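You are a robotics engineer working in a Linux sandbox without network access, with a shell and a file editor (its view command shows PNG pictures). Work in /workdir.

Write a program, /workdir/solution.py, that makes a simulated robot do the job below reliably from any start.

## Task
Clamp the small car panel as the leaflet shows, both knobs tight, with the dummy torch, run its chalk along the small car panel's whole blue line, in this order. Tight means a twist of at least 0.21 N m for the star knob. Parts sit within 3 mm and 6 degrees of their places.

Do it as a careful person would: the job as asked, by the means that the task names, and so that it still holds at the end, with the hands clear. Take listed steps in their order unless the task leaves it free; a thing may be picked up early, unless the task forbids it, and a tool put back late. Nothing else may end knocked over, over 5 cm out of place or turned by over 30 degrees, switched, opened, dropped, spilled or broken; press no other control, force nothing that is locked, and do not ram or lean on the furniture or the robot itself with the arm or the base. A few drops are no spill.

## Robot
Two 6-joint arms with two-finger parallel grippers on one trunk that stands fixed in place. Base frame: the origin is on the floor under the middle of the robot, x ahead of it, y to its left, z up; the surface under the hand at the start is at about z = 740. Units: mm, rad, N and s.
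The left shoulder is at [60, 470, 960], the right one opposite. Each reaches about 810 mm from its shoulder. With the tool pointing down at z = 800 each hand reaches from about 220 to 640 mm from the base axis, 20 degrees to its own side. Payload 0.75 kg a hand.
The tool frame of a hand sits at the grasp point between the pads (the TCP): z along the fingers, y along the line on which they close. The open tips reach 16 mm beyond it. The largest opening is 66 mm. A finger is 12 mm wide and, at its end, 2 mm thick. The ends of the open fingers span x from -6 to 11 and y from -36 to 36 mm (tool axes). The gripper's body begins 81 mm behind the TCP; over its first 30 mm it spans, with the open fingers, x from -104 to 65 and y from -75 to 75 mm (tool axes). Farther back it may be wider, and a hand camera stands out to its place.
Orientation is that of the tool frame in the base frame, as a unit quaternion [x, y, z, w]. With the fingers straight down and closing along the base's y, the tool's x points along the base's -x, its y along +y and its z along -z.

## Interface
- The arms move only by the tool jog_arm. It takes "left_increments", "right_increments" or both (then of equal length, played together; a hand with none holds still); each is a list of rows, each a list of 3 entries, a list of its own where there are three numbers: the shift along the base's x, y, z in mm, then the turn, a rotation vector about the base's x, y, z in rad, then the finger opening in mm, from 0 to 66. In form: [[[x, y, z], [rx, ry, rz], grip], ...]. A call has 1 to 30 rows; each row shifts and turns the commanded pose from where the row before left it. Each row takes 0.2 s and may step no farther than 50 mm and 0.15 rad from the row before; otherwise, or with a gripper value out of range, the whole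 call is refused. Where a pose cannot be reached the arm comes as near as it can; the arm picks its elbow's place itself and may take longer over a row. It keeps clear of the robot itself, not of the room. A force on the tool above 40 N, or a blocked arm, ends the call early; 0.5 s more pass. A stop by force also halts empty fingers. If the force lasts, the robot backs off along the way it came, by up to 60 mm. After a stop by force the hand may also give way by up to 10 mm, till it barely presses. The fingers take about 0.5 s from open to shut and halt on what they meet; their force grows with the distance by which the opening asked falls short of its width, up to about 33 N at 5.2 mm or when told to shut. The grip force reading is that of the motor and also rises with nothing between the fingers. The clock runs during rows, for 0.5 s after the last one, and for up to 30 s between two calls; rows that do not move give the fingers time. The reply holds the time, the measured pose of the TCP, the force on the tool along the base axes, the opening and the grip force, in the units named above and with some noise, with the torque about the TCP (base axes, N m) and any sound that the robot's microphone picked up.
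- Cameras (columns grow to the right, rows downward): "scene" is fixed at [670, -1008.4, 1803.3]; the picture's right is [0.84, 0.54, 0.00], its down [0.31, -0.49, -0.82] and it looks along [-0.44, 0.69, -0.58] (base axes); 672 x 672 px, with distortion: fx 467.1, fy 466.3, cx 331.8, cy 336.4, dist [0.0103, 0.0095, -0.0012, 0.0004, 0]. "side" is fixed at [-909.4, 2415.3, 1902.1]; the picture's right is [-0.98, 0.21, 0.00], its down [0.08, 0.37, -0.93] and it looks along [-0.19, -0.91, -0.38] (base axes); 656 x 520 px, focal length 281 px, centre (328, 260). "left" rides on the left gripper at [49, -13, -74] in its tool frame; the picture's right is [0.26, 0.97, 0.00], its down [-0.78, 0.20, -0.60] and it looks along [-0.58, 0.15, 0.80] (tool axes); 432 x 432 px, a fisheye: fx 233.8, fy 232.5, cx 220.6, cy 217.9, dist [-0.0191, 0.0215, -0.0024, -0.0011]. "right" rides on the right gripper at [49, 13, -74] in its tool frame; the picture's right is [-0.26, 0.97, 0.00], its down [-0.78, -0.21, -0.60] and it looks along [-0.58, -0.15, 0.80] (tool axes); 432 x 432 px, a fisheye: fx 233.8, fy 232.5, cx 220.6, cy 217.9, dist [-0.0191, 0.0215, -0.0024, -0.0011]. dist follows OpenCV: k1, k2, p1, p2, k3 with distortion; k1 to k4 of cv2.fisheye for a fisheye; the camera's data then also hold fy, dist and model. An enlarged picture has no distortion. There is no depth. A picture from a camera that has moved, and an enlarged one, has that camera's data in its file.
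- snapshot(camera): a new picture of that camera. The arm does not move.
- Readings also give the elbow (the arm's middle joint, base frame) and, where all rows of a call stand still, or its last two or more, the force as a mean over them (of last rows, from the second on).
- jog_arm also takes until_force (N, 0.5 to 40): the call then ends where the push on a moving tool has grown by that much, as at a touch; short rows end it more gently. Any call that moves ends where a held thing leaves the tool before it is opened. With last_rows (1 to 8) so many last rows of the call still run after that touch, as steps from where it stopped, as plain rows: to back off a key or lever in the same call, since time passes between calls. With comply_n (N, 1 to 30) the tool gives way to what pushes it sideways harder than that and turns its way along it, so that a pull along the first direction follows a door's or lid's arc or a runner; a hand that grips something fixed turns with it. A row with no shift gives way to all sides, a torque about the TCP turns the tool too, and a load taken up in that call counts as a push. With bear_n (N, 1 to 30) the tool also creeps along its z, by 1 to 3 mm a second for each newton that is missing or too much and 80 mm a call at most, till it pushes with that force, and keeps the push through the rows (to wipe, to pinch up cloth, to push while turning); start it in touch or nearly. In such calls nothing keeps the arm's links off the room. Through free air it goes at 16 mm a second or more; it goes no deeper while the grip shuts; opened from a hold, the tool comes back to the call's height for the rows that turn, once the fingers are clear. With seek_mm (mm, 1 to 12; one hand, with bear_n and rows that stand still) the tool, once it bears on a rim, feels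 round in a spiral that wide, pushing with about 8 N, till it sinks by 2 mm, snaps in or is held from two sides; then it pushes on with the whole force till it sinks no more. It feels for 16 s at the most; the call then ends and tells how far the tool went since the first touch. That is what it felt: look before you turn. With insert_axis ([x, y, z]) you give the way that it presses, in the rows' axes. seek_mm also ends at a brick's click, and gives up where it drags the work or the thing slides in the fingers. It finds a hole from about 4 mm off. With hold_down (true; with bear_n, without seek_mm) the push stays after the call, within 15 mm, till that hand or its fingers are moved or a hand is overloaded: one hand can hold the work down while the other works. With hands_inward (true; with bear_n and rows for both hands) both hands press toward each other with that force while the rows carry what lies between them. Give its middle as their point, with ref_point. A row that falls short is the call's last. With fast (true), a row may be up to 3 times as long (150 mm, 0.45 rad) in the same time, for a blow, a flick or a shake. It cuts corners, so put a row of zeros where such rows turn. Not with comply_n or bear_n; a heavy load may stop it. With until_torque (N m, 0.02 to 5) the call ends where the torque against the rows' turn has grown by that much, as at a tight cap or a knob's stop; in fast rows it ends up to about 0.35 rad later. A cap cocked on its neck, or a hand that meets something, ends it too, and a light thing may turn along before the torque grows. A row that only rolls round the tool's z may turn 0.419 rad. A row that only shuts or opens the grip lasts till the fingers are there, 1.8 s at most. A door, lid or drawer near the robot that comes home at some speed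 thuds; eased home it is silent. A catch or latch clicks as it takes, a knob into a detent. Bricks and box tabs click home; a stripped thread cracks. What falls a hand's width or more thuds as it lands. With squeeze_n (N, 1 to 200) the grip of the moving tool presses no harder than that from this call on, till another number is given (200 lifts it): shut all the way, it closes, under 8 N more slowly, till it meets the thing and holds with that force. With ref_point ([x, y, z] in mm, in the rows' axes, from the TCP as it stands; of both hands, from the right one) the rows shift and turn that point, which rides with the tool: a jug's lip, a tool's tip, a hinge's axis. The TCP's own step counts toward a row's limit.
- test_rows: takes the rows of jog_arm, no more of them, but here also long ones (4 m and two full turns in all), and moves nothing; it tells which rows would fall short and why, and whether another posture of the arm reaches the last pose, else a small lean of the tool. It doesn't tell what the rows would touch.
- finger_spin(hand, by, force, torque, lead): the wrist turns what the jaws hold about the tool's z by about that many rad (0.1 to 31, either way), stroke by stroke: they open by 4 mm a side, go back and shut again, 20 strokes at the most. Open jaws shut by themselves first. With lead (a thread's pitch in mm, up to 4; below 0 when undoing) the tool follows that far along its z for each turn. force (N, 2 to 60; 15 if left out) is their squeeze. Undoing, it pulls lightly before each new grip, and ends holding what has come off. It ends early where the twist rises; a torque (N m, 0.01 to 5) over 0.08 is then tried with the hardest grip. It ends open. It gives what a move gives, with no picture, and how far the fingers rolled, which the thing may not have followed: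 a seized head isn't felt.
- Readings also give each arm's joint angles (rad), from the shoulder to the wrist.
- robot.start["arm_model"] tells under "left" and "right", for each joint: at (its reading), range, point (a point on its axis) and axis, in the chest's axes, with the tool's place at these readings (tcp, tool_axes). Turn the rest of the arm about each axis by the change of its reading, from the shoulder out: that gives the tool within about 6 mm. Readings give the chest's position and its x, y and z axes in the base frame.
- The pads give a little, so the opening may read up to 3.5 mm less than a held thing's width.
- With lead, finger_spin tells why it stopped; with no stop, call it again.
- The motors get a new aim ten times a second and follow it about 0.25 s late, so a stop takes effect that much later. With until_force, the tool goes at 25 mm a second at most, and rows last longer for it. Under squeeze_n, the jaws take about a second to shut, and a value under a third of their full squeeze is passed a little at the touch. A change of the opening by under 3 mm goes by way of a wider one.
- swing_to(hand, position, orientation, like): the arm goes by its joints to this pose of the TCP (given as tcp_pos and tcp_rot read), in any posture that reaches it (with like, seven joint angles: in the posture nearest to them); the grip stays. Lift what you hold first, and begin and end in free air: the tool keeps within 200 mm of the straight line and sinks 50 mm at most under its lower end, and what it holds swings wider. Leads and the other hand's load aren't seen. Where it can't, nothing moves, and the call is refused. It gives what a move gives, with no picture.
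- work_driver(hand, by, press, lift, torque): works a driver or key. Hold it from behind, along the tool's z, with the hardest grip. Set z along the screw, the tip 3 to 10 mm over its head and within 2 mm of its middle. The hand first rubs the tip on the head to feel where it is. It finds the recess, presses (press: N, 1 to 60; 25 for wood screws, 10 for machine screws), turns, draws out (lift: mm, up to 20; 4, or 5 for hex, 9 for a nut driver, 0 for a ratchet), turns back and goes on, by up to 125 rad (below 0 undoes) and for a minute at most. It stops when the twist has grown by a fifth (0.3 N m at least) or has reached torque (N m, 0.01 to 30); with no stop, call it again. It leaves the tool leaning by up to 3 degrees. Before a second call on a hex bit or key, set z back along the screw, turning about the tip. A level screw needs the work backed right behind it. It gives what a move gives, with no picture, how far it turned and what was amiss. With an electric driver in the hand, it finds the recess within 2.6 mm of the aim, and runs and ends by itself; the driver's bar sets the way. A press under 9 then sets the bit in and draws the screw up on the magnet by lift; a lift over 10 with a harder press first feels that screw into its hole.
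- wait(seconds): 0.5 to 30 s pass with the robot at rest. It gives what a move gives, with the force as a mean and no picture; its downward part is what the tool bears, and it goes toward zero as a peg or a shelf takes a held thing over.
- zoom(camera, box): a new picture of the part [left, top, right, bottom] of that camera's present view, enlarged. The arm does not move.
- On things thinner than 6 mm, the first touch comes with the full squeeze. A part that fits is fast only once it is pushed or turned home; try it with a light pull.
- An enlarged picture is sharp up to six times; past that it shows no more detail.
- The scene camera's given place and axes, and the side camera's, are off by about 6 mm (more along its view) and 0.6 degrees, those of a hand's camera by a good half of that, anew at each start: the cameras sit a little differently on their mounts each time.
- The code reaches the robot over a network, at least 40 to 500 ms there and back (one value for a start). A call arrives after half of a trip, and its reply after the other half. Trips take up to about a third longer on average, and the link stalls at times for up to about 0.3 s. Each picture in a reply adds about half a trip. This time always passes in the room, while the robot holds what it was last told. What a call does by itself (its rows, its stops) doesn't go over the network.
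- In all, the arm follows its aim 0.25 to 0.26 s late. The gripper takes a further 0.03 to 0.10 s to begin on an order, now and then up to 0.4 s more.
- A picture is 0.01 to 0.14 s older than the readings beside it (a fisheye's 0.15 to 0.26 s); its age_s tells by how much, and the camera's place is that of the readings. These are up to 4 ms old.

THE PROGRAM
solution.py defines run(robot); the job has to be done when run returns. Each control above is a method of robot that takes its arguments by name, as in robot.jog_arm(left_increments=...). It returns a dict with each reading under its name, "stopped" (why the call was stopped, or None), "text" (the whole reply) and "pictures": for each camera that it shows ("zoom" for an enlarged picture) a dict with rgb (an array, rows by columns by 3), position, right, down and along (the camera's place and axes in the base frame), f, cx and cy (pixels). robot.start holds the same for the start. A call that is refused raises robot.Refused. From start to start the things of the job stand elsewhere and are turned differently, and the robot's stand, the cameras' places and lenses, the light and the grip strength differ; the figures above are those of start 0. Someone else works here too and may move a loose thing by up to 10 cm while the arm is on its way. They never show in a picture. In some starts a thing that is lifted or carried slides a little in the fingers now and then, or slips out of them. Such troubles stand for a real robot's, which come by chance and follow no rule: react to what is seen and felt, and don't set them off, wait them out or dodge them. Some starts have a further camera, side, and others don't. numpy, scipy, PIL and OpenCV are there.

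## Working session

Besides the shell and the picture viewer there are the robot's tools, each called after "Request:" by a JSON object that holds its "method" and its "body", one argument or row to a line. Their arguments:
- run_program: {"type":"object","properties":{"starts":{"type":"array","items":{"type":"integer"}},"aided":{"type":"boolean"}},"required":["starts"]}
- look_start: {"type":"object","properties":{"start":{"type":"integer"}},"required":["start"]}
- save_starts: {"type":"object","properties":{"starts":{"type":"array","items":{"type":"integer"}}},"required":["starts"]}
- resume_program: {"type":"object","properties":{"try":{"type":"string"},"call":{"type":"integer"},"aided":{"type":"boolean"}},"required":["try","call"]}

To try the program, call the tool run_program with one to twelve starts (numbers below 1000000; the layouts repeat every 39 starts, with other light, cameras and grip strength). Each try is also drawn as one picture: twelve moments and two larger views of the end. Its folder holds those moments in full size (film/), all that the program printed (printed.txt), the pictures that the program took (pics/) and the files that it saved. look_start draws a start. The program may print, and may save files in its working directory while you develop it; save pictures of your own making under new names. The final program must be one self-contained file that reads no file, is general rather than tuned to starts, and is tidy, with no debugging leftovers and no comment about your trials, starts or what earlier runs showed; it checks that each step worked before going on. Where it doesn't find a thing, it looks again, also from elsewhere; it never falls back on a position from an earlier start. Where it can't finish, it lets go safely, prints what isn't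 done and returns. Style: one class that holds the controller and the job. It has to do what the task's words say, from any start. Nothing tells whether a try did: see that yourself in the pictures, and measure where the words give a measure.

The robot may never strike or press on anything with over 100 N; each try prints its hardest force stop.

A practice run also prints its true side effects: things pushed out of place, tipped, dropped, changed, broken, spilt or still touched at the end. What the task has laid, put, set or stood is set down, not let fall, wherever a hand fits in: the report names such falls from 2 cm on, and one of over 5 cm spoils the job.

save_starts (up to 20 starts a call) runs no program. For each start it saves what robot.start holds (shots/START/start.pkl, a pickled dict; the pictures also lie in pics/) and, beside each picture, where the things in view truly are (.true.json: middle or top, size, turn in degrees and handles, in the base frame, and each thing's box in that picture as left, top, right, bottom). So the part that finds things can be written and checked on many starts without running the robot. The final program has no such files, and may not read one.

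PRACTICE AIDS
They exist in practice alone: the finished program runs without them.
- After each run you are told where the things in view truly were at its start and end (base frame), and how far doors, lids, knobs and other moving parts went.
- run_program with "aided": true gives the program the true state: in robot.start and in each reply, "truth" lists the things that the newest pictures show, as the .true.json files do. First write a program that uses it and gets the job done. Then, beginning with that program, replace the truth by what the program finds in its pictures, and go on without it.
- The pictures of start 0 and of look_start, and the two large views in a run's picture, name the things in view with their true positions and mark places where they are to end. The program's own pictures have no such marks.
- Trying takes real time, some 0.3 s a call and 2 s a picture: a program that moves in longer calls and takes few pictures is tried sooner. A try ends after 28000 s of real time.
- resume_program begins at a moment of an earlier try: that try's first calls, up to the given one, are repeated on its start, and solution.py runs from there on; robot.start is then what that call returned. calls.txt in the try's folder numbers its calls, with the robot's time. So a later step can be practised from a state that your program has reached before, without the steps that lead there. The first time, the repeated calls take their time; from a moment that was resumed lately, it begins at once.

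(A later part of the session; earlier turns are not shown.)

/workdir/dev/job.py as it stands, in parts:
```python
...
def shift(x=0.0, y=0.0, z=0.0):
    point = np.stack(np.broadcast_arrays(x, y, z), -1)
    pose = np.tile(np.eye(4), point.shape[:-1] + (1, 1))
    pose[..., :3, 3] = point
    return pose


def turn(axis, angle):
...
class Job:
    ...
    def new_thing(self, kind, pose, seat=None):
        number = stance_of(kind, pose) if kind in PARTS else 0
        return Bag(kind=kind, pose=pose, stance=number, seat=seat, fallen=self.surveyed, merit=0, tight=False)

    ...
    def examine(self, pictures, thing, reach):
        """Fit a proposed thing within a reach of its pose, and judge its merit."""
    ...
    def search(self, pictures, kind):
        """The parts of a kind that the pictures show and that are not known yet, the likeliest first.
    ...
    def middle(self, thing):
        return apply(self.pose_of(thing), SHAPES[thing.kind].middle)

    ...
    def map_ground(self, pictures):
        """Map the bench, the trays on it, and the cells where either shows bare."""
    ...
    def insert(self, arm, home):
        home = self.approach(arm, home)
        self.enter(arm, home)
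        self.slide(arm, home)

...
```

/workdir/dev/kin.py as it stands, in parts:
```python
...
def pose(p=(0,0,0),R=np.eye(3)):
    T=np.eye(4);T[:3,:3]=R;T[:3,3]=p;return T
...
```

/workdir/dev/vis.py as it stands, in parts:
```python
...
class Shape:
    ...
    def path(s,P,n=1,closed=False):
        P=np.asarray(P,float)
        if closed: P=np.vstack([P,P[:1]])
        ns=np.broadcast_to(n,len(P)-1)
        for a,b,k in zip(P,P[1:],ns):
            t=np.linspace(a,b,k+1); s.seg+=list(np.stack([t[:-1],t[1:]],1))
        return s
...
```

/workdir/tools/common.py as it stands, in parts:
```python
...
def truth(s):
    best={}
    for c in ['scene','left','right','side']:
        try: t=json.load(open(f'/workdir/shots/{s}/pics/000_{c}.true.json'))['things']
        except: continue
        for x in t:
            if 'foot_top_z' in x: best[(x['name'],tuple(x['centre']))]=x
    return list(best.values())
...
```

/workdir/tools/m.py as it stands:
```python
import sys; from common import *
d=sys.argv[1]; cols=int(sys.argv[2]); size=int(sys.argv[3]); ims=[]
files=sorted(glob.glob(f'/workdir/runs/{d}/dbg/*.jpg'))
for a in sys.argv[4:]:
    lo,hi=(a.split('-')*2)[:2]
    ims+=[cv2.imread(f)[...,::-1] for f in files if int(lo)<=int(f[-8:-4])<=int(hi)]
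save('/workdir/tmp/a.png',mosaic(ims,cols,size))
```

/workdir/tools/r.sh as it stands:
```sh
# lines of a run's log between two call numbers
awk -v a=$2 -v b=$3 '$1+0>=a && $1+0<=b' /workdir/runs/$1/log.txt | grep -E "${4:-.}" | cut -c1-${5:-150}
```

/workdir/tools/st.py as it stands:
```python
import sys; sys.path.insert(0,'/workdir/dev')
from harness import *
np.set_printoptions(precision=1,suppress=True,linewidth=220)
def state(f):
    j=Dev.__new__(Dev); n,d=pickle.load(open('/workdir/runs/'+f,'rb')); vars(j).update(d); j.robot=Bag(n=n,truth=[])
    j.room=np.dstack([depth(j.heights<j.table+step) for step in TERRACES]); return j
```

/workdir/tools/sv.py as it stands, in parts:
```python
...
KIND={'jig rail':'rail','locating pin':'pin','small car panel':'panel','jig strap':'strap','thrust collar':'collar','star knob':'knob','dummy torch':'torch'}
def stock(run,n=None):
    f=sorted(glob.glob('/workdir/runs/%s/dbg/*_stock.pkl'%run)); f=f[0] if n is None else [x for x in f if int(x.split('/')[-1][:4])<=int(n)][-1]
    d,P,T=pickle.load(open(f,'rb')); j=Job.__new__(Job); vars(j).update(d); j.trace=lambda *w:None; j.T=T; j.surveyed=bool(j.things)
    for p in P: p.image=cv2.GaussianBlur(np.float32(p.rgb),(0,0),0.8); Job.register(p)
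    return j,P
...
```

Request:
{"method": "run_program", "body": {
  "starts": [39,42],
  "aided": true
}}

```text
start 39: the program ran to its end; ended at 546 s after 269 calls; force stops 0; side effects: none; picture: runs/037_start39/film.png
truly, at the start (base frame, mm): trim jig middle [505.0, -5.0, 777.0], turned -94.0 degrees; jig rail middle [409.0, 392.0, 756.0], turned -90.0 degrees; locating pin middle [411.0, 262.0, 763.0], turned 70.0 degrees; jig rail middle [408.0, 317.0, 756.0], turned -90.0 degrees; locating pin middle [335.0, 198.0, 763.0], turned -71.0 degrees; small car panel middle [556.0, 322.0, 771.0], turned -90.0 degrees; jig strap middle [396.0, -266.0, 751.0], turned 17.0 degrees; jig strap middle [315.0, 37.0, 746.0], turned 146.0 degrees; thrust collar middle [313.0, -321.0, 744.0], turned 66.0 degrees; thrust collar middle [511.0, -417.0, 744.0], turned -10.0 degrees; star knob middle [519.0, -295.0, 756.0], turned -26.0 degrees; star knob middle [581.0, -388.0, 752.0], turned 77.0 degrees; dummy torch middle [581.0, -318.0, 810.0], turned -90.0 degrees; blue clamp tray middle [497.0, -278.0, 772.0], turned -90.0 degrees; blue panel tray middle [456.0, 322.0, 749.0], turned -90.0 degrees; black hose middle [408.0, -645.0, 744.0]
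truly, at the end (base frame, mm): trim jig middle [505.0, -5.0, 777.0], turned -94.0 degrees; jig rail middle [397.0, 351.0, 756.0], turned -88.0 degrees; locating pin middle [411.0, 262.0, 763.0], turned 70.0 degrees; jig rail middle [493.0, 21.0, 766.0], turned 80.0 degrees; locating pin middle [335.0, 198.0, 763.0], turned -71.0 degrees; small car panel middle [556.0, 322.0, 771.0], turned -90.0 degrees; jig strap middle [317.0, -424.0, 746.0], turned -1.0 degrees; jig strap middle [335.0, 14.0, 746.0], turned -179.0 degrees; star knob middle [519.0, -295.0, 756.0], turned -26.0 degrees; star knob middle [323.0, -158.0, 751.0], turned -35.0 degrees; dummy torch middle [581.0, -318.0, 810.0], turned -90.0 degrees; blue clamp tray middle [497.0, -277.0, 772.0], turned -90.0 degrees; blue panel tray middle [456.0, 322.0, 749.0], turned -90.0 degrees; jig leaflet middle [758.0, -101.0, 873.0], turned -86.0 degrees

start 42: the program ran to its end; ended at 575 s after 273 calls; force stops 0; side effects: none; picture: runs/037_start42/film.png
truly, at the start (base frame, mm): trim jig middle [520.0, 28.0, 777.0], turned -89.0 degrees; jig rail middle [420.0, 436.0, 756.0], turned -89.0 degrees; locating pin middle [292.0, 91.0, 758.0], turned 16.0 degrees; jig rail middle [435.0, 371.0, 756.0], turned -91.0 degrees; locating pin middle [349.0, 310.0, 763.0], turned 161.0 degrees; small car panel middle [583.0, 374.0, 771.0], turned -91.0 degrees; jig strap middle [341.0, -46.0, 746.0], turned 82.0 degrees; jig strap middle [315.0, -148.0, 746.0], turned 155.0 degrees; thrust collar middle [343.0, -373.0, 744.0], turned -180.0 degrees; thrust collar middle [474.0, -307.0, 749.0], turned 20.0 degrees; star knob middle [371.0, 127.0, 751.0], turned -22.0 degrees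; star knob middle [363.0, -237.0, 756.0], turned 151.0 degrees; dummy torch middle [554.0, -275.0, 810.0], turned -90.0 degrees; blue clamp tray middle [470.0, -235.0, 772.0], turned -90.0 degrees
truly, at the end (base frame, mm): trim jig middle [520.0, 28.0, 777.0], turned -89.0 degrees; jig rail middle [493.0, 97.0, 766.0], turned -20.0 degrees; locating pin middle [292.0, 91.0, 758.0], turned 16.0 degrees; jig rail middle [435.0, 372.0, 756.0], turned -91.0 degrees; small car panel middle [583.0, 374.0, 771.0], turned -91.0 degrees; jig strap middle [395.0, -31.0, 746.0], turned 179.0 degrees; jig strap middle [311.0, -112.0, 746.0], turned 100.0 degrees; thrust collar middle [343.0, -373.0, 744.0], turned -180.0 degrees; thrust collar middle [412.0, -197.0, 749.0], turned -67.0 degrees; star knob middle [344.0, 56.0, 751.0], turned 105.0 degrees; star knob middle [363.0, -237.0, 756.0], turned 151.0 degrees; dummy torch middle [555.0, -276.0, 810.0], turned -90.0 degrees; black hose middle [408.0, -595.0, 744.0]; blue clamp tray middle [470.0, -235.0, 772.0], turned -90.0 degrees; blue panel tray middle [483.0, 375.0, 749.0], turned -91.0 degrees; black plug middle [543.0, -545.0, 749.0], turned -90.0 degrees
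```

```bash
cd /workdir; cat tmp/top.txt | cut -c1-100; cat tmp/fuzz.txt | cut -c1-200; grep -hE "NOW|PASSED|FAILED|drag|again|lift|STOP|TROUB|lay out|Error" runs/037_*/log.txt | cut -c1-220
```

```text
top - 02:34:50 up  3:46,  0 users,  load average: 2.18, 2.02, 1.50
Tasks: 90 total, 3 running, 87 sleep, 0 d-sleep, 0 stopped, 0 zombie
%Cpu(s):  0.0 us,  4.8 sy, 95.2 ni,  0.0 id,  0.0 wa,  0.0 hi,  0.0 si,  0.0 st 
MiB Mem :   3984.7 total,   2801.6 free,    928.9 used,    499.3 buff/cache     
MiB Swap:      0.0 total,      0.0 free,      0.0 used.   3055.9 avail Mem 

  PID USER      PR  NI    VIRT    RES    SHR S  %CPU  %MEM     TIME+ COMMAND
 4929 agent     39  19  569372 221756  20604 R  99.1   5.4   3:07.33 python3.13
 4930 agent     39  19  468680 121300  20668 R  99.1   3.0   3:07.05 python3.13
    1 root      10 -10   67992  15132   9968 S   0.0   0.4   1:18.18 process_a+
    2 root      20   0       0      0      0 S   0.0   0.0   0:00.00 kthreadd
    3 root      20   0       0      0      0 S   0.0   0.0   0:00.00 pool_work+
    4 root       0 -20       0      0      0 I   0.0   0.0   0:00.00 kworker/R+
    5 root       0 -20       0      0      0 I   0.0   0.0   0:00.00 kworker/R+
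    6 root       0 -20       0      0      0 I   0.0   0.0   0:00.00 kworker/R+
036_start18 1 38s picks 16 pi:L54/16
036_start7 1 72s picks 17
036_start8 1 57s picks 16 pi:L45/16> pi:R54/13 pa:L41/22
036_start48 1 58s picks 15
036_start49 1 58s picks 16
035_start0 1 48s picks 15
036_start56 1 121s picks 16
035_start2 1 78s picks 15
035_start5 1 53s picks 14 st:R41/14>
035_start3 1 87s picks 17 st:R0/13>
035_start13 1 69s picks 15
036_start7 2 65s picks 13 STRAP!![ 769. -352.]
036_start18 2 49s picks 17 pi:L54/16
036_start8 2 54s picks 15 pi:R54/13 pa:L41/22
036_start49 2 50s picks 16
036_start48 2 67s picks 14 COLLAR!![ 733. -202.]
035_start0 2 40s picks 14
036_start56 2 55s picks 13 ra:L41/12
035_start2 2 70s picks 17
035_start3 2 67s picks 17
035_start5 2 38s picks 14
035_start13 2 56s picks 9 [DRAG strap 3.9] STRAP!![ 766. -268.] COLLAR!![ 734. -185.]
036_start7 3 63s picks 15
036_start18 3 66s picks 17 pi:R50/14
61 136 == drag strap right 0.1 [ 398.1 -261.8  758.6] [-22.1  -0.2   0. ]
69 151 dragged [-26.9   0.4  -5.3] [ 4.   2.2 -2.6]
72 156 NOW strap [(0, [313.0, 38.0, 743.0]), (0, [397.0, -262.0, 752.0])] [([395.0, -266.0, 751.0], 0), ([315.0, 37.0, 746.0], 0)]
97 196 PASSED wedge strap
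97 196 NOW knob [(0, [587.0, -382.0, 750.0]), (0, [522.0, -289.0, 756.0])] [([519.0, -295.0, 756.0], 0), ([581.0, -387.0, 752.0], 5)]
97 196 == drag knob right 0.1 [ 587.1 -382.5  762.4] [-14.  -24.2   0. ]
105 211 dragged [-17.6 -28.8  -6.6] [ 6.6  0.7 -2.3]
112 234 NOW knob [(0, [522.0, -289.0, 756.0]), (1, [581.0, -387.0, 755.0])] [([519.0, -295.0, 756.0], 0), ([577.0, -395.0, 754.0], 46)]
112 234 PASSED plain knob
112 234 == drag collar right 0.5 [ 514.6 -410.1  746.6] [-0.4 36.3  0. ]
120 263 dragged [ 7.9 36.9  1.8] [-1.4 -3.9  7.8]
123 268 NOW collar [(0, [317.0, -318.0, 743.0]), (0, [521.0, -377.0, 743.0])] [([518.0, -384.0, 744.0], 0)]
149 306 PASSED wedge collar
167 333 lift 34.54370366117337 0.11014804064990191
168 340 TROUBLE left hand out of reach, approached as far as the arm can: row 25 (row 25: the arm would meet the robot's body; short by 5.0 mm and 0.087 rad)
171 352 TROUBLE left hand out of reach, approached as far as the arm can: row 27 (row 27: the arm would meet the robot's body; short by 18.0 mm and 0.052 rad)
174 365 TROUBLE left hand out of reach, approached as far as the arm can: row 27 (row 27: the arm would meet the robot's body; short by 15.0 mm and 0.035 rad)
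    try: f(j,*a); j.trace('PASSED',name,*a)
    j.travel(arm,shift(z=lift+3)@tool); j.let_go(arm)
    raise LookupError(f'the {arm.name} arm was stopped on its way: {trouble}')
LookupError: the left arm was stopped on its way: left hand out of reach, approached as far as the arm can: row 27 (row 27: the arm would meet the robot's body; short by 15.0 mm and 0.035 rad)
174 365 FAILED edge strap the left arm was stopped on its way: left hand out of reach, approached as far as the arm can: row 27 (row 27: the arm would meet the robot's body; short by 15.0 mm and 0.035 rad)
194 399 lift 16.472912798370317 0.22765366357165298
200 418 NOW rail [(0, [402.0, 398.0, 756.0]), (0, [477.0, -14.0, 767.0])] [([409.0, 392.0, 756.0], 0), ([477.0, -19.0, 766.0], 0)]
227 460 PASSED edge rail
227 460 NOW rail [(0, [402.0, 398.0, 756.0]), (0, [490.0, 27.0, 766.0])] [([409.0, 392.0, 756.0], 0), ([493.0, 21.0, 766.0], 0)]
227 460 == drag rail left 0.1 [402.4 397.7 765.5] [-14.  -24.2   0. ]
234 475 dragged [-13.4 -24.3  -3.8] [4.2 3.4 2.1]
237 480 NOW rail [(0, [490.0, 27.0, 766.0]), (0, [390.0, 355.0, 755.0])] [([397.0, 351.0, 756.0], 0), ([493.0, 21.0, 766.0], 0)]
237 480 PASSED plain rail
237 480 == lay out knob 999 0.0 216
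269 545 PASSED stage knob
61 144 == drag strap right 0.1 [ 311.6 -148.1  753.3] [14.4 -1.2  0. ]
69 159 dragged [ 8.   4.4 -1.9] [-10.5  -6.6  13.5]
72 165 NOW strap [(0, [338.0, -46.0, 743.0]), (0, [318.0, -143.0, 743.0])] [([341.0, -46.0, 746.0], 0), ([320.0, -144.0, 746.0], 0)]
100 211 PASSED wedge strap
100 211 NOW knob [(0, [369.0, 127.0, 751.0]), (0, [360.0, -237.0, 756.0])] [([371.0, 127.0, 751.0], 0), ([363.0, -237.0, 756.0], 0)]
100 211 == drag knob left 0.1 [369.1 126.5 763.1] [ 0. 28.  0.]
110 234 dragged [-0.6 35.1 -6. ] [ 1.7 -2.8 -1.9]
113 239 NOW knob [(0, [360.0, -237.0, 756.0]), (1, [373.0, 137.0, 753.0])] [([375.0, 138.0, 754.0], 46), ([363.0, -237.0, 756.0], 0)]
113 239 PASSED plain knob
113 239 == drag collar right 0.2 [ 471.2 -308.6  751. ] [  0.4 -11.3   0. ]
123 261 dragged [ 0.4 -2.  -0.2] [0.7 4.6 3.8]
126 267 NOW collar [(0, [338.0, -374.0, 743.0]), (0, [472.0, -313.0, 747.0])] [([343.0, -373.0, 744.0], 0), ([475.0, -312.0, 749.0], 0)]
152 310 PASSED wedge collar
168 336 lift 34.837889329889435 0.5314293733290439
170 345 TROUBLE right hand out of reach, approached as far as the arm can: row 4 (row 4: the arm would meet the robot's body; short by 23.0 mm and 0.0 rad)
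173 359 TROUBLE right hand out of reach, approached as far as the arm can: row 28 (row 28: the arm would meet the robot's body; short by 19.0 mm and 0.052 rad)
176 372 TROUBLE right hand out of reach, approached as far as the arm can: row 28 (row 28: the arm would meet the robot's body; short by 22.0 mm and 0.07 rad)
    try: f(j,*a); j.trace('PASSED',name,*a)
    j.travel(arm,shift(z=lift+3)@tool); j.let_go(arm)
    raise LookupError(f'the {arm.name} arm was stopped on its way: {trouble}')
LookupError: the right arm was stopped on its way: right hand out of reach, approached as far as the arm can: row 28 (row 28: the arm would meet the robot's body; short by 22.0 mm and 0.07 rad)
176 372 FAILED edge strap the right arm was stopped on its way: right hand out of reach, approached as far as the arm can: row 28 (row 28: the arm would meet the robot's body; short by 22.0 mm and 0.07 rad)
196 407 lift 15.169258210766543 inf
203 434 NOW rail [(0, [434.0, 370.0, 755.0]), (0, [531.0, 36.0, 764.0])] [([504.0, 32.0, 766.0], 0), ([435.0, 371.0, 756.0], 0)]
232 488 PASSED edge rail
232 488 NOW rail [(0, [434.0, 370.0, 755.0]), (0, [480.0, 69.0, 766.0])] [([493.0, 97.0, 766.0], 0), ([435.0, 371.0, 756.0], 0)]
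232 488 == drag rail left 0.1 [434.3 370.3 765.2] [-14.   24.2   0. ]
239 506 dragged [-17.2  29.   -5.4] [ 3.2 -0.7 -1.8]
242 511 NOW rail [(0, [480.0, 69.0, 766.0]), (0, [434.0, 371.0, 755.0])] [([493.0, 97.0, 766.0], 0), ([435.0, 372.0, 756.0], 0)]
242 511 PASSED plain rail
242 511 == lay out knob 999 0.0 84
273 575 PASSED stage knob
```

```bash
cd /workdir; sh tools/r.sh 037_start42 196 232 'search|locate|held|plan|grip' 200; python3 tools/m.py 037_start42 3 420 203-232; cat > tmp/q.py <<'E'
import sys; sys.path.insert(0,'tools')
from sv import *
D={}
for s in range(20):
    for t in truth(s):
        if t['name'] in KIND: c=np.array(t['centre'][:2]); D.setdefault(KIND[t['name']],[]).append((round(min(norm(c-[60,470]),norm(c-[60,-470]))),*c.astype(int).tolist(),s))
for k,v in D.items(): print(k,len(v),sorted(v)[::-1][:7])
E
python3 tmp/q.py
```

```text
196 407 held rail 0.84 [ 0.1 -0.1  0.1 -0.   0.4  0.1] w 29.4 1
203 434 search rail ([531.0, 36.0], 0, 0.73) ([531.0, 37.0], 0, 0.65)
203 434 == plan rail left 0.9 tilt 41 [0.0, -0.0, -0.0] [530.9  36.4 752.7] 0 [480.  70. 755.] True
206 446 locate rail 0.76 [-1.8  1.1  2.2 -0.1  0.5  0.2]
210 451 locate rail 0.77 [ 0.3 -0.  -0.   0.1 -0.4  0. ]
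217 460 gripped 29.3 [-0.8 -0.5 -0.9]
219 462 held rail 0.69 [-0.4  0.1  0.5 -0.4  0.1 -0.4] w 29.3 0
222 473 held rail 0.63 [-0.1  0.1  0.5 -0.3  0.2 -0.3] w 29.3 0
rail 40 [(551, 360, 8, 15), (436, 493, 415, 8), (430, 490, 490, 8), (416, 451, 327, 15), (414, 437, 299, 18), (408, 425, 288, 5), (402, 448, 365, 4)]
pin 38 [(731, 659, 51, 1), (711, 761, 350, 17), (645, 685, 310, 1), (579, 600, 261, 8), (553, 365, 9, 5), (553, 363, 7, 14), (510, 348, -49, 16)]
panel 20 [(583, 641, 427, 8), (557, 586, 286, 15), (546, 584, 315, 18), (545, 596, 372, 4), (545, 593, 357, 19), (541, 573, 297, 5), (540, 594, 393, 9)]
strap 40 [(668, 662, -181, 13), (652, 657, -207, 19), (651, 662, -221, 9), (617, 645, -275, 2), (603, 647, -334, 15), (551, 601, -364, 10), (535, 315, 0, 17)]
collar 39 [(691, 696, -199, 14), (605, 480, -34, 8), (567, 564, -210, 2), (556, 606, -365, 9), (554, 365, 8, 8), (541, 507, -166, 2), (529, 513, -196, 4)]
knob 38 [(727, 665, -66, 7), (723, 673, -86, 4), (676, 629, -105, 1), (676, 623, -96, 10), (664, 636, -139, 8), (651, 664, -227, 18), (636, 645, -220, 10)]
torch 20 [(600, 610, -229, 8), (544, 540, -214, 1), (543, 581, -318, 0), (541, 565, -276, 4), (531, 554, -274, 13), (531, 554, -274, 9), (531, 554, -274, 2)]
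```

View /workdir/tmp/a.png

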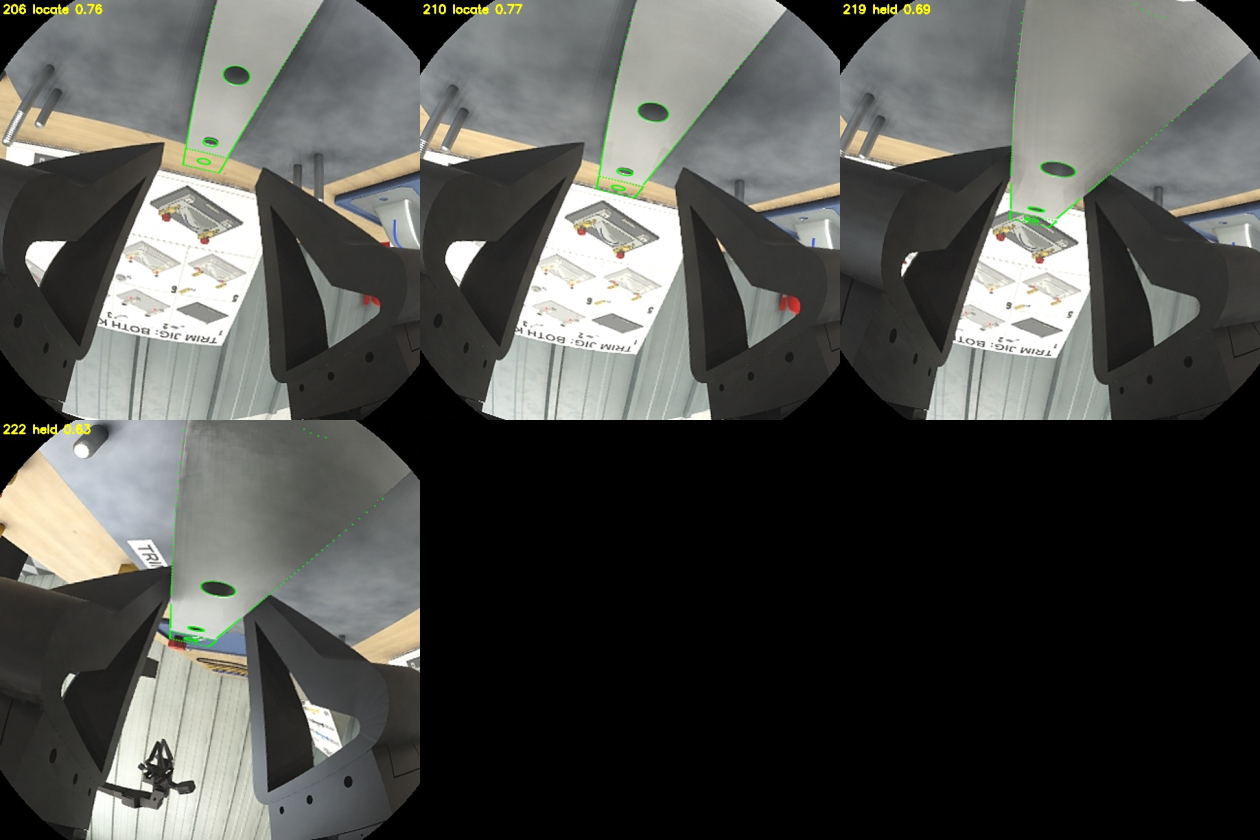

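```bash
cd /workdir; cat > tmp/q.py <<'E'
import sys; sys.path.insert(0,'tools')
from sv import *
F=shift(y=-14)@turn(Z,np.pi)@shift(y=14)
import re
cases=[]
for d in sorted(glob.glob('runs/03[57]_*')):
    for l in open(d+'/log.txt'):
        if ' search rail (' in l and int(l.split()[0])>60: cases.append((d.split('/')[1],int(l.split()[0])))
for run,n in cases+[('036_start7',60),('036_start8',60),('036_start49',60)]:
    j,P=stock(run,n); j.misses=0
    if n==60: j.map_ground(P)
    j.search(P,'rail'); T=[t['centre'] for t in (j.T if n>60 else truth(int(run.split('start')[1])%39)) if t['name']=='jig rail']
    o=[]
    for c in j.cands[:2]:
        t=j.examine(P,j.new_thing('rail',c.pose@F),4)
        o.append(['%.0f(%.2f)'%(min([norm(j.middle(x)-q) for q in T],default=-1),x.merit) for x in(c,t)]+[c.why,t.why])
    print(run,n,*o,flush=True)
E
timeout 500 python3 tmp/q.py | cut -c1-260
```

```text
035_start0 528 ['198(0.49)', '211(0.37)', [0.54, 0.49, 0.43, 0.91, 0.68, 0.17], [0.39, 0.31, 0.42, 0.82, 0.83, 0.11]] ['438(0.45)', '449(0.26)', [0.38, 0.54, 0.46, 0.76, 0.55, 0.97], [0.31, 0.35, 0.48, 0.68]]
035_start0 548 ['177(0.78)', '206(0.63)', [0.81, 0.83], [0.66, 0.59]] ['177(0.78)', '206(0.63)', [0.81, 0.83], [0.66, 0.59]]
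035_start7 467 ['8(0.75)', '20(0.62)', [0.88, 0.82], [0.75, 0.66]] ['9(0.74)', '20(0.61)', [0.87, 0.8], [0.74, 0.65]]
035_start7 471 ['9(0.67)', '19(0.54)', [0.77, 0.88, 0.7, 0.69, 0.8, 0.87], [0.75, 0.68, 0.56, 0.66, 0.53, 0.74]] ['9(0.65)', '17(0.53)', [0.87, 0.81, 0.62, 0.8, 0.7, 0.87], [0.5, 0.75, 0.76, 0.74, 0.66, 0.54]]
035_start7 494 ['5(0.62)', '26(0.48)', [0.71, 0.79, 0.65, 0.78], [0.61, 0.61, 0.52, 0.7]] ['10(0.61)', '29(0.47)', [0.74, 0.73, 0.77, 0.64], [0.58, 0.64, 0.58, 0.76]]
035_start7 496 ['5(0.60)', '26(0.44)', [0.71, 0.79, 0.64, 0.65, 0.78, 0.84], [0.61, 0.61, 0.49, 0.54, 0.7, 0.66]] ['6(0.54)', '28(0.44)', [0.7, 0.74, 0.55, 0.78, 0.64, 0.83], [0.58, 0.63, 0.48, 0.58, 0.76, 0.77]]
035_start8 264 ['5(0.85)', '28(0.52)', [0.85, 0.86, 0.83, 0.91, 0.92, 0.84], [0.5, 0.49, 0.63, 1.0, 0.13, 1.0]] ['4(0.60)', '28(0.50)', [0.61, 0.6, 0.57, 0.87, 0.84, 0.9], [0.45, 0.5, 0.62, 0.88, 0.87, 0.84]]
035_start8 290 ['123(0.48)', '130(0.37)', [0.49, 0.42, 0.55, 0.94, 0.94, 0.91], [0.34, 0.39, 0.48, 0.73, 0.78, 0.88]] ['122(0.46)', '124(0.44)', [0.46, 0.43, 0.52, 0.93, 0.97, 0.92], [0.47, 0.43, 0.42, 0.97, 0.95, 0.95]]
037_start39 200 ['5(0.88)', '28(0.71)', [0.88, 0.66], [0.71, 0.55]] ['28(0.71)', '5(0.88)', [0.71, 0.55], [0.88, 0.66]]
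037_start39 237 ['9(0.82)', '37(0.61)', [0.82, 0.97], [0.61, 0.73]] ['8(0.69)', '23(0.58)', [0.69, 0.97], [0.58, 0.83]]
037_start42 203 ['27(0.73)', '2(0.90)', [0.73, 0.96], [0.9, 0.62]] ['28(0.65)', '53(0.51)', [0.65, 0.96], [0.51, 0.86]]
037_start42 242 ['2(0.85)', '30(0.66)', [0.85, 0.97], [0.66, 0.73]] ['2(0.72)', '21(0.55)', [0.72, 0.97], [0.55, 0.85]]
036_start7 60 ['6(0.72)', '20(0.61)', [0.8, 0.66, 0.66, 0.79, 0.52, 0.73], [0.66, 0.55, 0.62, 0.71, 0.41, 0.62]] ['5(0.64)', '23(0.53)', [0.65, 0.63, 0.64, 0.71, 0.65, 0.73], [0.51, 0.5, 0.63, 0.57, 0.5, 0.41]]
036_start8 60 ['6(0.80)', '24(0.73)', [0.83, 0.86, 0.67, 0.8, 0.82, 0.5], [0.72, 0.88, 0.54, 0.71, 0.84, 0.41]] ['8(0.71)', '37(0.59)', [0.76, 0.74, 0.57, 0.77, 0.83, 0.46], [0.6, 0.65, 0.47, 0.69, 0.67, 0.39]]
036_start49 60 ['4(0.77)', '28(0.65)', [0.82, 0.76, 0.71, 0.85, 0.79, 0.45], [0.66, 0.58, 0.74, 0.71, 0.42, 0.66]] ['4(0.68)', '26(0.54)', [0.7, 0.63, 0.73, 0.85, 0.49, 0.77], [0.54, 0.6, 0.48, 0.48, 0.68, 0.39]]
```

```bash
cd /workdir && wc -l src/*.py && cat src/7_find.py && (pgrep -af python | head)
```

```text
   210 src/1_geom.py
   293 src/2_shapes.py
   165 src/3_vision.py
   127 src/4_maps.py
   129 src/5_motion.py
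    83 src/6_calib.py
   198 src/7_find.py
   167 src/8_plan.py
   507 src/90_hands.py
    78 src/92_knob.py
    96 src/93_chalk.py
    40 src/94_work.py
  2093 total
    # ------------------------------------------------------------ finding things

    def solids(self, *ignored):
        """The (shape, pose) pairs of the jig and of the known things that no hand holds."""
        skip = [*ignored, *(arm.held for arm in self.arms)]
        return [(SHAPES['jig'], self.jig)] + [(SHAPES[thing.kind], self.pose_of(thing)) for thing in self.things
                                              if not any(thing is other for other in skip)]

    def new_thing(self, kind, pose, seat=None):
        number = stance_of(kind, pose) if kind in PARTS else 0
        return Bag(kind=kind, pose=pose, stance=number, seat=seat, fallen=self.surveyed, merit=0, tight=False)

    def pose_of(self, thing):
        return thing.pose if thing.seat is None else self.jig @ thing.seat

    def screens(self, picture, point, *ignored):
        """The solids that may stand between a camera and what lies round a point."""
        line = np.linspace(point, picture.pose[:3, 3], 12)
        return [(form, pose) for form, pose in self.solids(*ignored)
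                if norm(line - apply(pose, form.middle), axis=1).min() < form.radius + 90]

    @staticmethod
    def spot(picture, thing, reach, sway, screens):
        """Fit a loose thing within a reach (mm) and a sway (rad) of its pose; it may lean on something."""
        form, way = SHAPES[thing.kind], PARTS[thing.kind].stances[thing.stance]
        guess = settled(thing)
        step = max(2 * norm(guess[:3, 3] - picture.pose[:3, 3]) / picture.focal[0], reach / 8)
        x, y, yaw = grid(*(np.linspace(-half, half, 2 * int(half / pitch) + 1) * (half >= pitch) for half, pitch in
                           ((reach, step), (reach, step), (min(sway, way.period / 2), 1.5 * step / form.radius))))
        frame = inv(guess) @ shift(*apply(guess, form.middle))
        for moves in (frame @ shift(x, y) @ turn(Z, yaw) @ inv(frame), lobes(thing.kind)):
            guess = guess @ moves[rate(picture, form, guess, moves, screens).argmax()]
        level = fit([picture], form, guess, looseness(thing, [3, 3, 1.5], 0.5), np.geomspace(max(step, 1.5), 0.35, 5), screens)
        if level.score > 0.75 or form.radius < 30 or not thing.fallen:
            return level
        leaning = fit([picture], form, guess, looseness(thing, 4, 6), np.geomspace(4, 0.35, 8), screens)
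        return leaning if leaning.score > level.score + 0.08 and leaning.found > 1.1 * level.found else level

    def best_views(self, pictures, thing):
        """The three pictures that show a thing best, each with its weight and with what may hide the thing there."""
        views, middle = [], self.middle(thing)
        holder = [(SHAPES['holder'], thing.pose)] * ((thing.kind, thing.stance) == ('torch', 0))
        for picture in pictures:
            screens = self.screens(picture, middle) + holder
            ray = picture.pose[:3, 3] - middle
            size = visible(picture, SHAPES[thing.kind], thing.pose, screens).weight.sum()
            if size > 10:
                views.append((size * ray[Z] / norm(ray) ** 2, picture, screens))
        return sorted(views, key=lambda view: -view[0])[:3]

    def examine(self, pictures, thing, reach):
        """Fit a proposed thing within a reach of its pose, and judge its merit."""
        form, colours = SHAPES[thing.kind], PARTS[thing.kind].colours
        views = self.best_views(pictures, thing)
        scores, shares = [], []
        for _, picture, screens in views:
            sight = self.spot(picture, thing, *((7, 0) if scores else (reach, 0.65 * reach / form.radius)), screens)
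            if not scores:
                thing.pose = sight.pose
            scores.append(sight.score)
            shares.append(contrast(picture, form, sight.pose, colours, screens))
        if views:
            score = np.average(scores, weights=[view[0] for view in views])
            thing.merit = score * min(2 * max(shares), 1) - 0.07 * thing.fallen * (len(pictures[:3]) - len(views))
            thing.merit -= 0.03 * leans(thing) + (0.13 if 'grey' in colours else 0.05) * (lean(thing.pose) > 0.4)
            thing.why = np.round(scores + shares, 2).tolist()  #DBG
        return thing

    def tumbled(self, pictures, thing):
        """The likeliest ways for a proposed thing to have come to rest, leaning in any way and at any height."""
        form, views = SHAPES[thing.kind], [view[1] for view in self.best_views(pictures, thing)]
        if len(views) < 2:
            return []
        place = thing.pose @ inv(PARTS[thing.kind].stances[thing.stance].rest)
        poses = shift(*self.middle(thing)) @ turn(Z, heading(place)) @ attitudes(thing.kind) @ shift(*-form.middle)
        slides = shift(*grid(*[np.linspace(-12, 12, 13)] * 2))
        rates = np.array([rate(views[0], form, pose, inv(pose) @ slides @ pose) for pose in poses])
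        doubt, results = spread(3, 0.12, shift(*form.middle)), []
        for index in np.argsort(-rates.max(1))[:8]:
            pose = fit(views[:1], form, slides[rates[index].argmax()] @ poses[index], doubt, (4, 3, 2, 1, 1)).pose
            ray = views[0].pose[:3, 3] - apply(pose, form.middle)
            lifted = shift(*np.outer(ray / ray[Z], np.arange(-24, 40))) @ pose
            pose = lifted[sum(rate(view, form, pose, inv(pose) @ lifted) for view in views).argmax()]
            results.append(fit(views, form, pose, doubt, (3, 2, 2, 1.5, 1.5)))
        results.sort(key=lambda sight: -sight.score)
        return [self.new_thing(thing.kind, sight.pose) for sight in results[:2]]

    def proposals(self, pictures, kind):
        """Parts of a kind, in each stance, wherever a patch of their colour and size shows from above."""
        allowed, ground = grown(self.bench, -15) & ~self.built_up, self.ground
        for thing in self.things:
            area = self.footprints([(SHAPES[thing.kind], self.pose_of(thing))], 2)
            if thing.seat is not None and thing.kind in FLAT_TOPS and thing.kind != kind:
                ground = np.maximum(ground, area * (self.pose_of(thing)[Z, 3] + FLAT_TOPS[thing.kind]))
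            elif thing.kind != 'holder':
                allowed &= ~area
        for number, way in enumerate(PARTS[kind].stances[:None if self.surveyed else 1]):
            layers = [coloured(picture, way.colour) for picture in pictures]
            mask = overlay(pictures, layers, ground + way.height)[..., 0]
            yaws = around(1 if way.period <= np.pi else 2 if way.size[0] != way.size[1] else int(SHAPES[kind].radius / 3))
            count = 8 if max(way.size) < 22 else 4
            for place in rectangles(mask, *way.size, min(0.63 * max(way.size), 10), count, allowed):
                for pose in shift(z=ground[cell_of(place[:2, 3])]) @ place @ turn(Z, yaws) @ way.rest:
                    yield self.new_thing(kind, pose)

    def search(self, pictures, kind):
        """The parts of a kind that the pictures show and that are not known yet, the likeliest first.

        A doubtful one becomes the clue for a closer look.
        """
        found = [self.examine(pictures, thing, 14) for thing in self.proposals(pictures, kind)]
        found = sorted((thing for thing in found if self.apart(thing, self.known(kind))), key=lambda thing: -thing.merit)
        bar, kept = 0.68 if self.surveyed else 0.57, []
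        if self.surveyed and len(pictures) == 3 and found and found[0].merit <= bar:
            bar = 0.6 if 'grey' in PARTS[kind].colours else 0.47
            found += [self.examine(pictures, other, 3) for thing in found[:4] for other in self.tumbled(pictures, thing)]
        self.cands = found  #DBG
        self.trace('search', kind, *[(c.pose[:2, 3].round().tolist(), int(c.stance), round(float(c.merit), 2)) for c in found if c.merit > .45])  #DBG
        for thing in sorted(found, key=lambda thing: -thing.merit):
            if not self.apart(thing, self.known(kind) + kept) or self.buried(thing):
                continue
            if thing.merit > bar:
                kept.append(thing)
            elif thing.merit > 0.25 and self.clue is None:
                self.clue = self.middle(thing)
        return kept

    def apart(self, thing, others):
        return all(norm(self.middle(thing) - self.middle(other)) > 20 for other in others)

    def buried(self, thing):
        """Whether a thing's core would lie in the table or in a known solid."""
        form = SHAPES[thing.kind]
        core = apply(thing.pose, np.linspace(form.middle, form.corners, 4, endpoint=False).reshape(-1, 3))
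        gaps = [distance_to(*one, core).min() for one in self.solids(*self.known('holder'))]
        return min(core[:, Z].min() - self.table, *gaps) < -4.5

    def middle(self, thing):
        return apply(self.pose_of(thing), SHAPES[thing.kind].middle)

    @staticmethod
    def footprints(solids, margin):
        mask = np.zeros(MAP_X.shape, np.uint8)
        for form, pose in solids:
            rows, columns = cell_of(apply(pose, form.corners))
            cv2.fillConvexPoly(mask, cv2.convexHull(np.c_[columns, rows]), 1)
        return grown(mask, margin)

    def map_ground(self, pictures):
        """Map the bench, the trays on it, and the cells where either shows bare."""
        wood, blue, shade = (overlay(pictures, [coloured(picture, name) for picture in pictures], self.table + z)[..., 0]
                             for name, z in (('wood', 0), ('blue', 7), ('shade', 5)))
        self.bare, self.shaded = wood + blue > 0.3, shade > 0.5
        self.bench = np.maximum.accumulate(np.maximum.accumulate(hull_of(wood > 0.6)[::-1], 0), 1)[::-1]
        self.built_up = np.zeros(MAP_X.shape, bool)
        self.trays = np.zeros(MAP_X.shape, bool)
        count, labels, stats, _ = cv2.connectedComponentsWithStats(np.uint8((blue > 0.4) & self.bench))
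        for label in range(1, count):
            if stats[label, cv2.CC_STAT_AREA] * CELL ** 2 > 15000:
                self.trays |= hull_of(labels == label)
        self.ground = self.table + 5.0 * self.trays + PLATE * self.footprints(self.solids()[:1], 0)

    def map_heights(self):
        """How high the bench may be built up at each cell: the trays' rims and sockets, and clutter as steep as it is wide."""
        self.bare |= self.footprints(self.solids(), 7)
        self.shaded &= ~self.footprints(self.solids(*self.known('pin')), 14)
        rims = self.trays & (depth(self.trays) < 9)
        sockets = grown(grown(grown(self.shaded & (depth(self.trays) > 18), 4), -9), 5)
        clutter = grown(self.bench, -30) & ~self.bare & ~self.trays
        self.built_up = grown(grown(grown(grown(clutter, -2), 12), -40), 30)
        self.heights = (self.ground + 5.0 * rims + 14.0 * sockets + np.clip(2 * (depth(clutter) - CELL), 0, 25)
                        + np.minimum(4 * depth(self.built_up), 250))
        self.room = np.dstack([depth(self.heights < self.table + step) for step in TERRACES])

    def known(self, kind):
        return [thing for thing in self.things if thing.kind == kind]

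    def missing(self, kind):
        return PARTS[kind].count - len(self.known(kind))

    def free_seats(self, kind):
        """The seats, in the jig's frame, that still lack a part of a kind."""
        seats = [shift(*np.multiply(SEATS[kind].place, [side, 1, 1])) for side in (1, -1)[:PARTS[kind].count]]
        taken = [thing.seat[X, 3] for thing in self.known(kind) if thing.seat is not None]
        return [seat for seat in seats if all(abs(seat[X, 3] - x) > 50 for x in taken)]

    def take_stock(self, pictures, kinds):
        """Find the missing parts of some kinds, as far as the pictures show them."""
        for kind in kinds:
            if self.missing(kind):
                found = self.search(pictures, kind)[:self.missing(kind)]
                self.things += found
                if found and kind == 'torch' and not found[0].stance:
                    foot = found[0].pose[:2, 3]
                    self.things = [thing for thing in self.things if thing.kind != 'holder']
                    self.things.append(self.new_thing('holder', shift(*foot, self.ground[cell_of(foot)])))
                self.map_heights()
```

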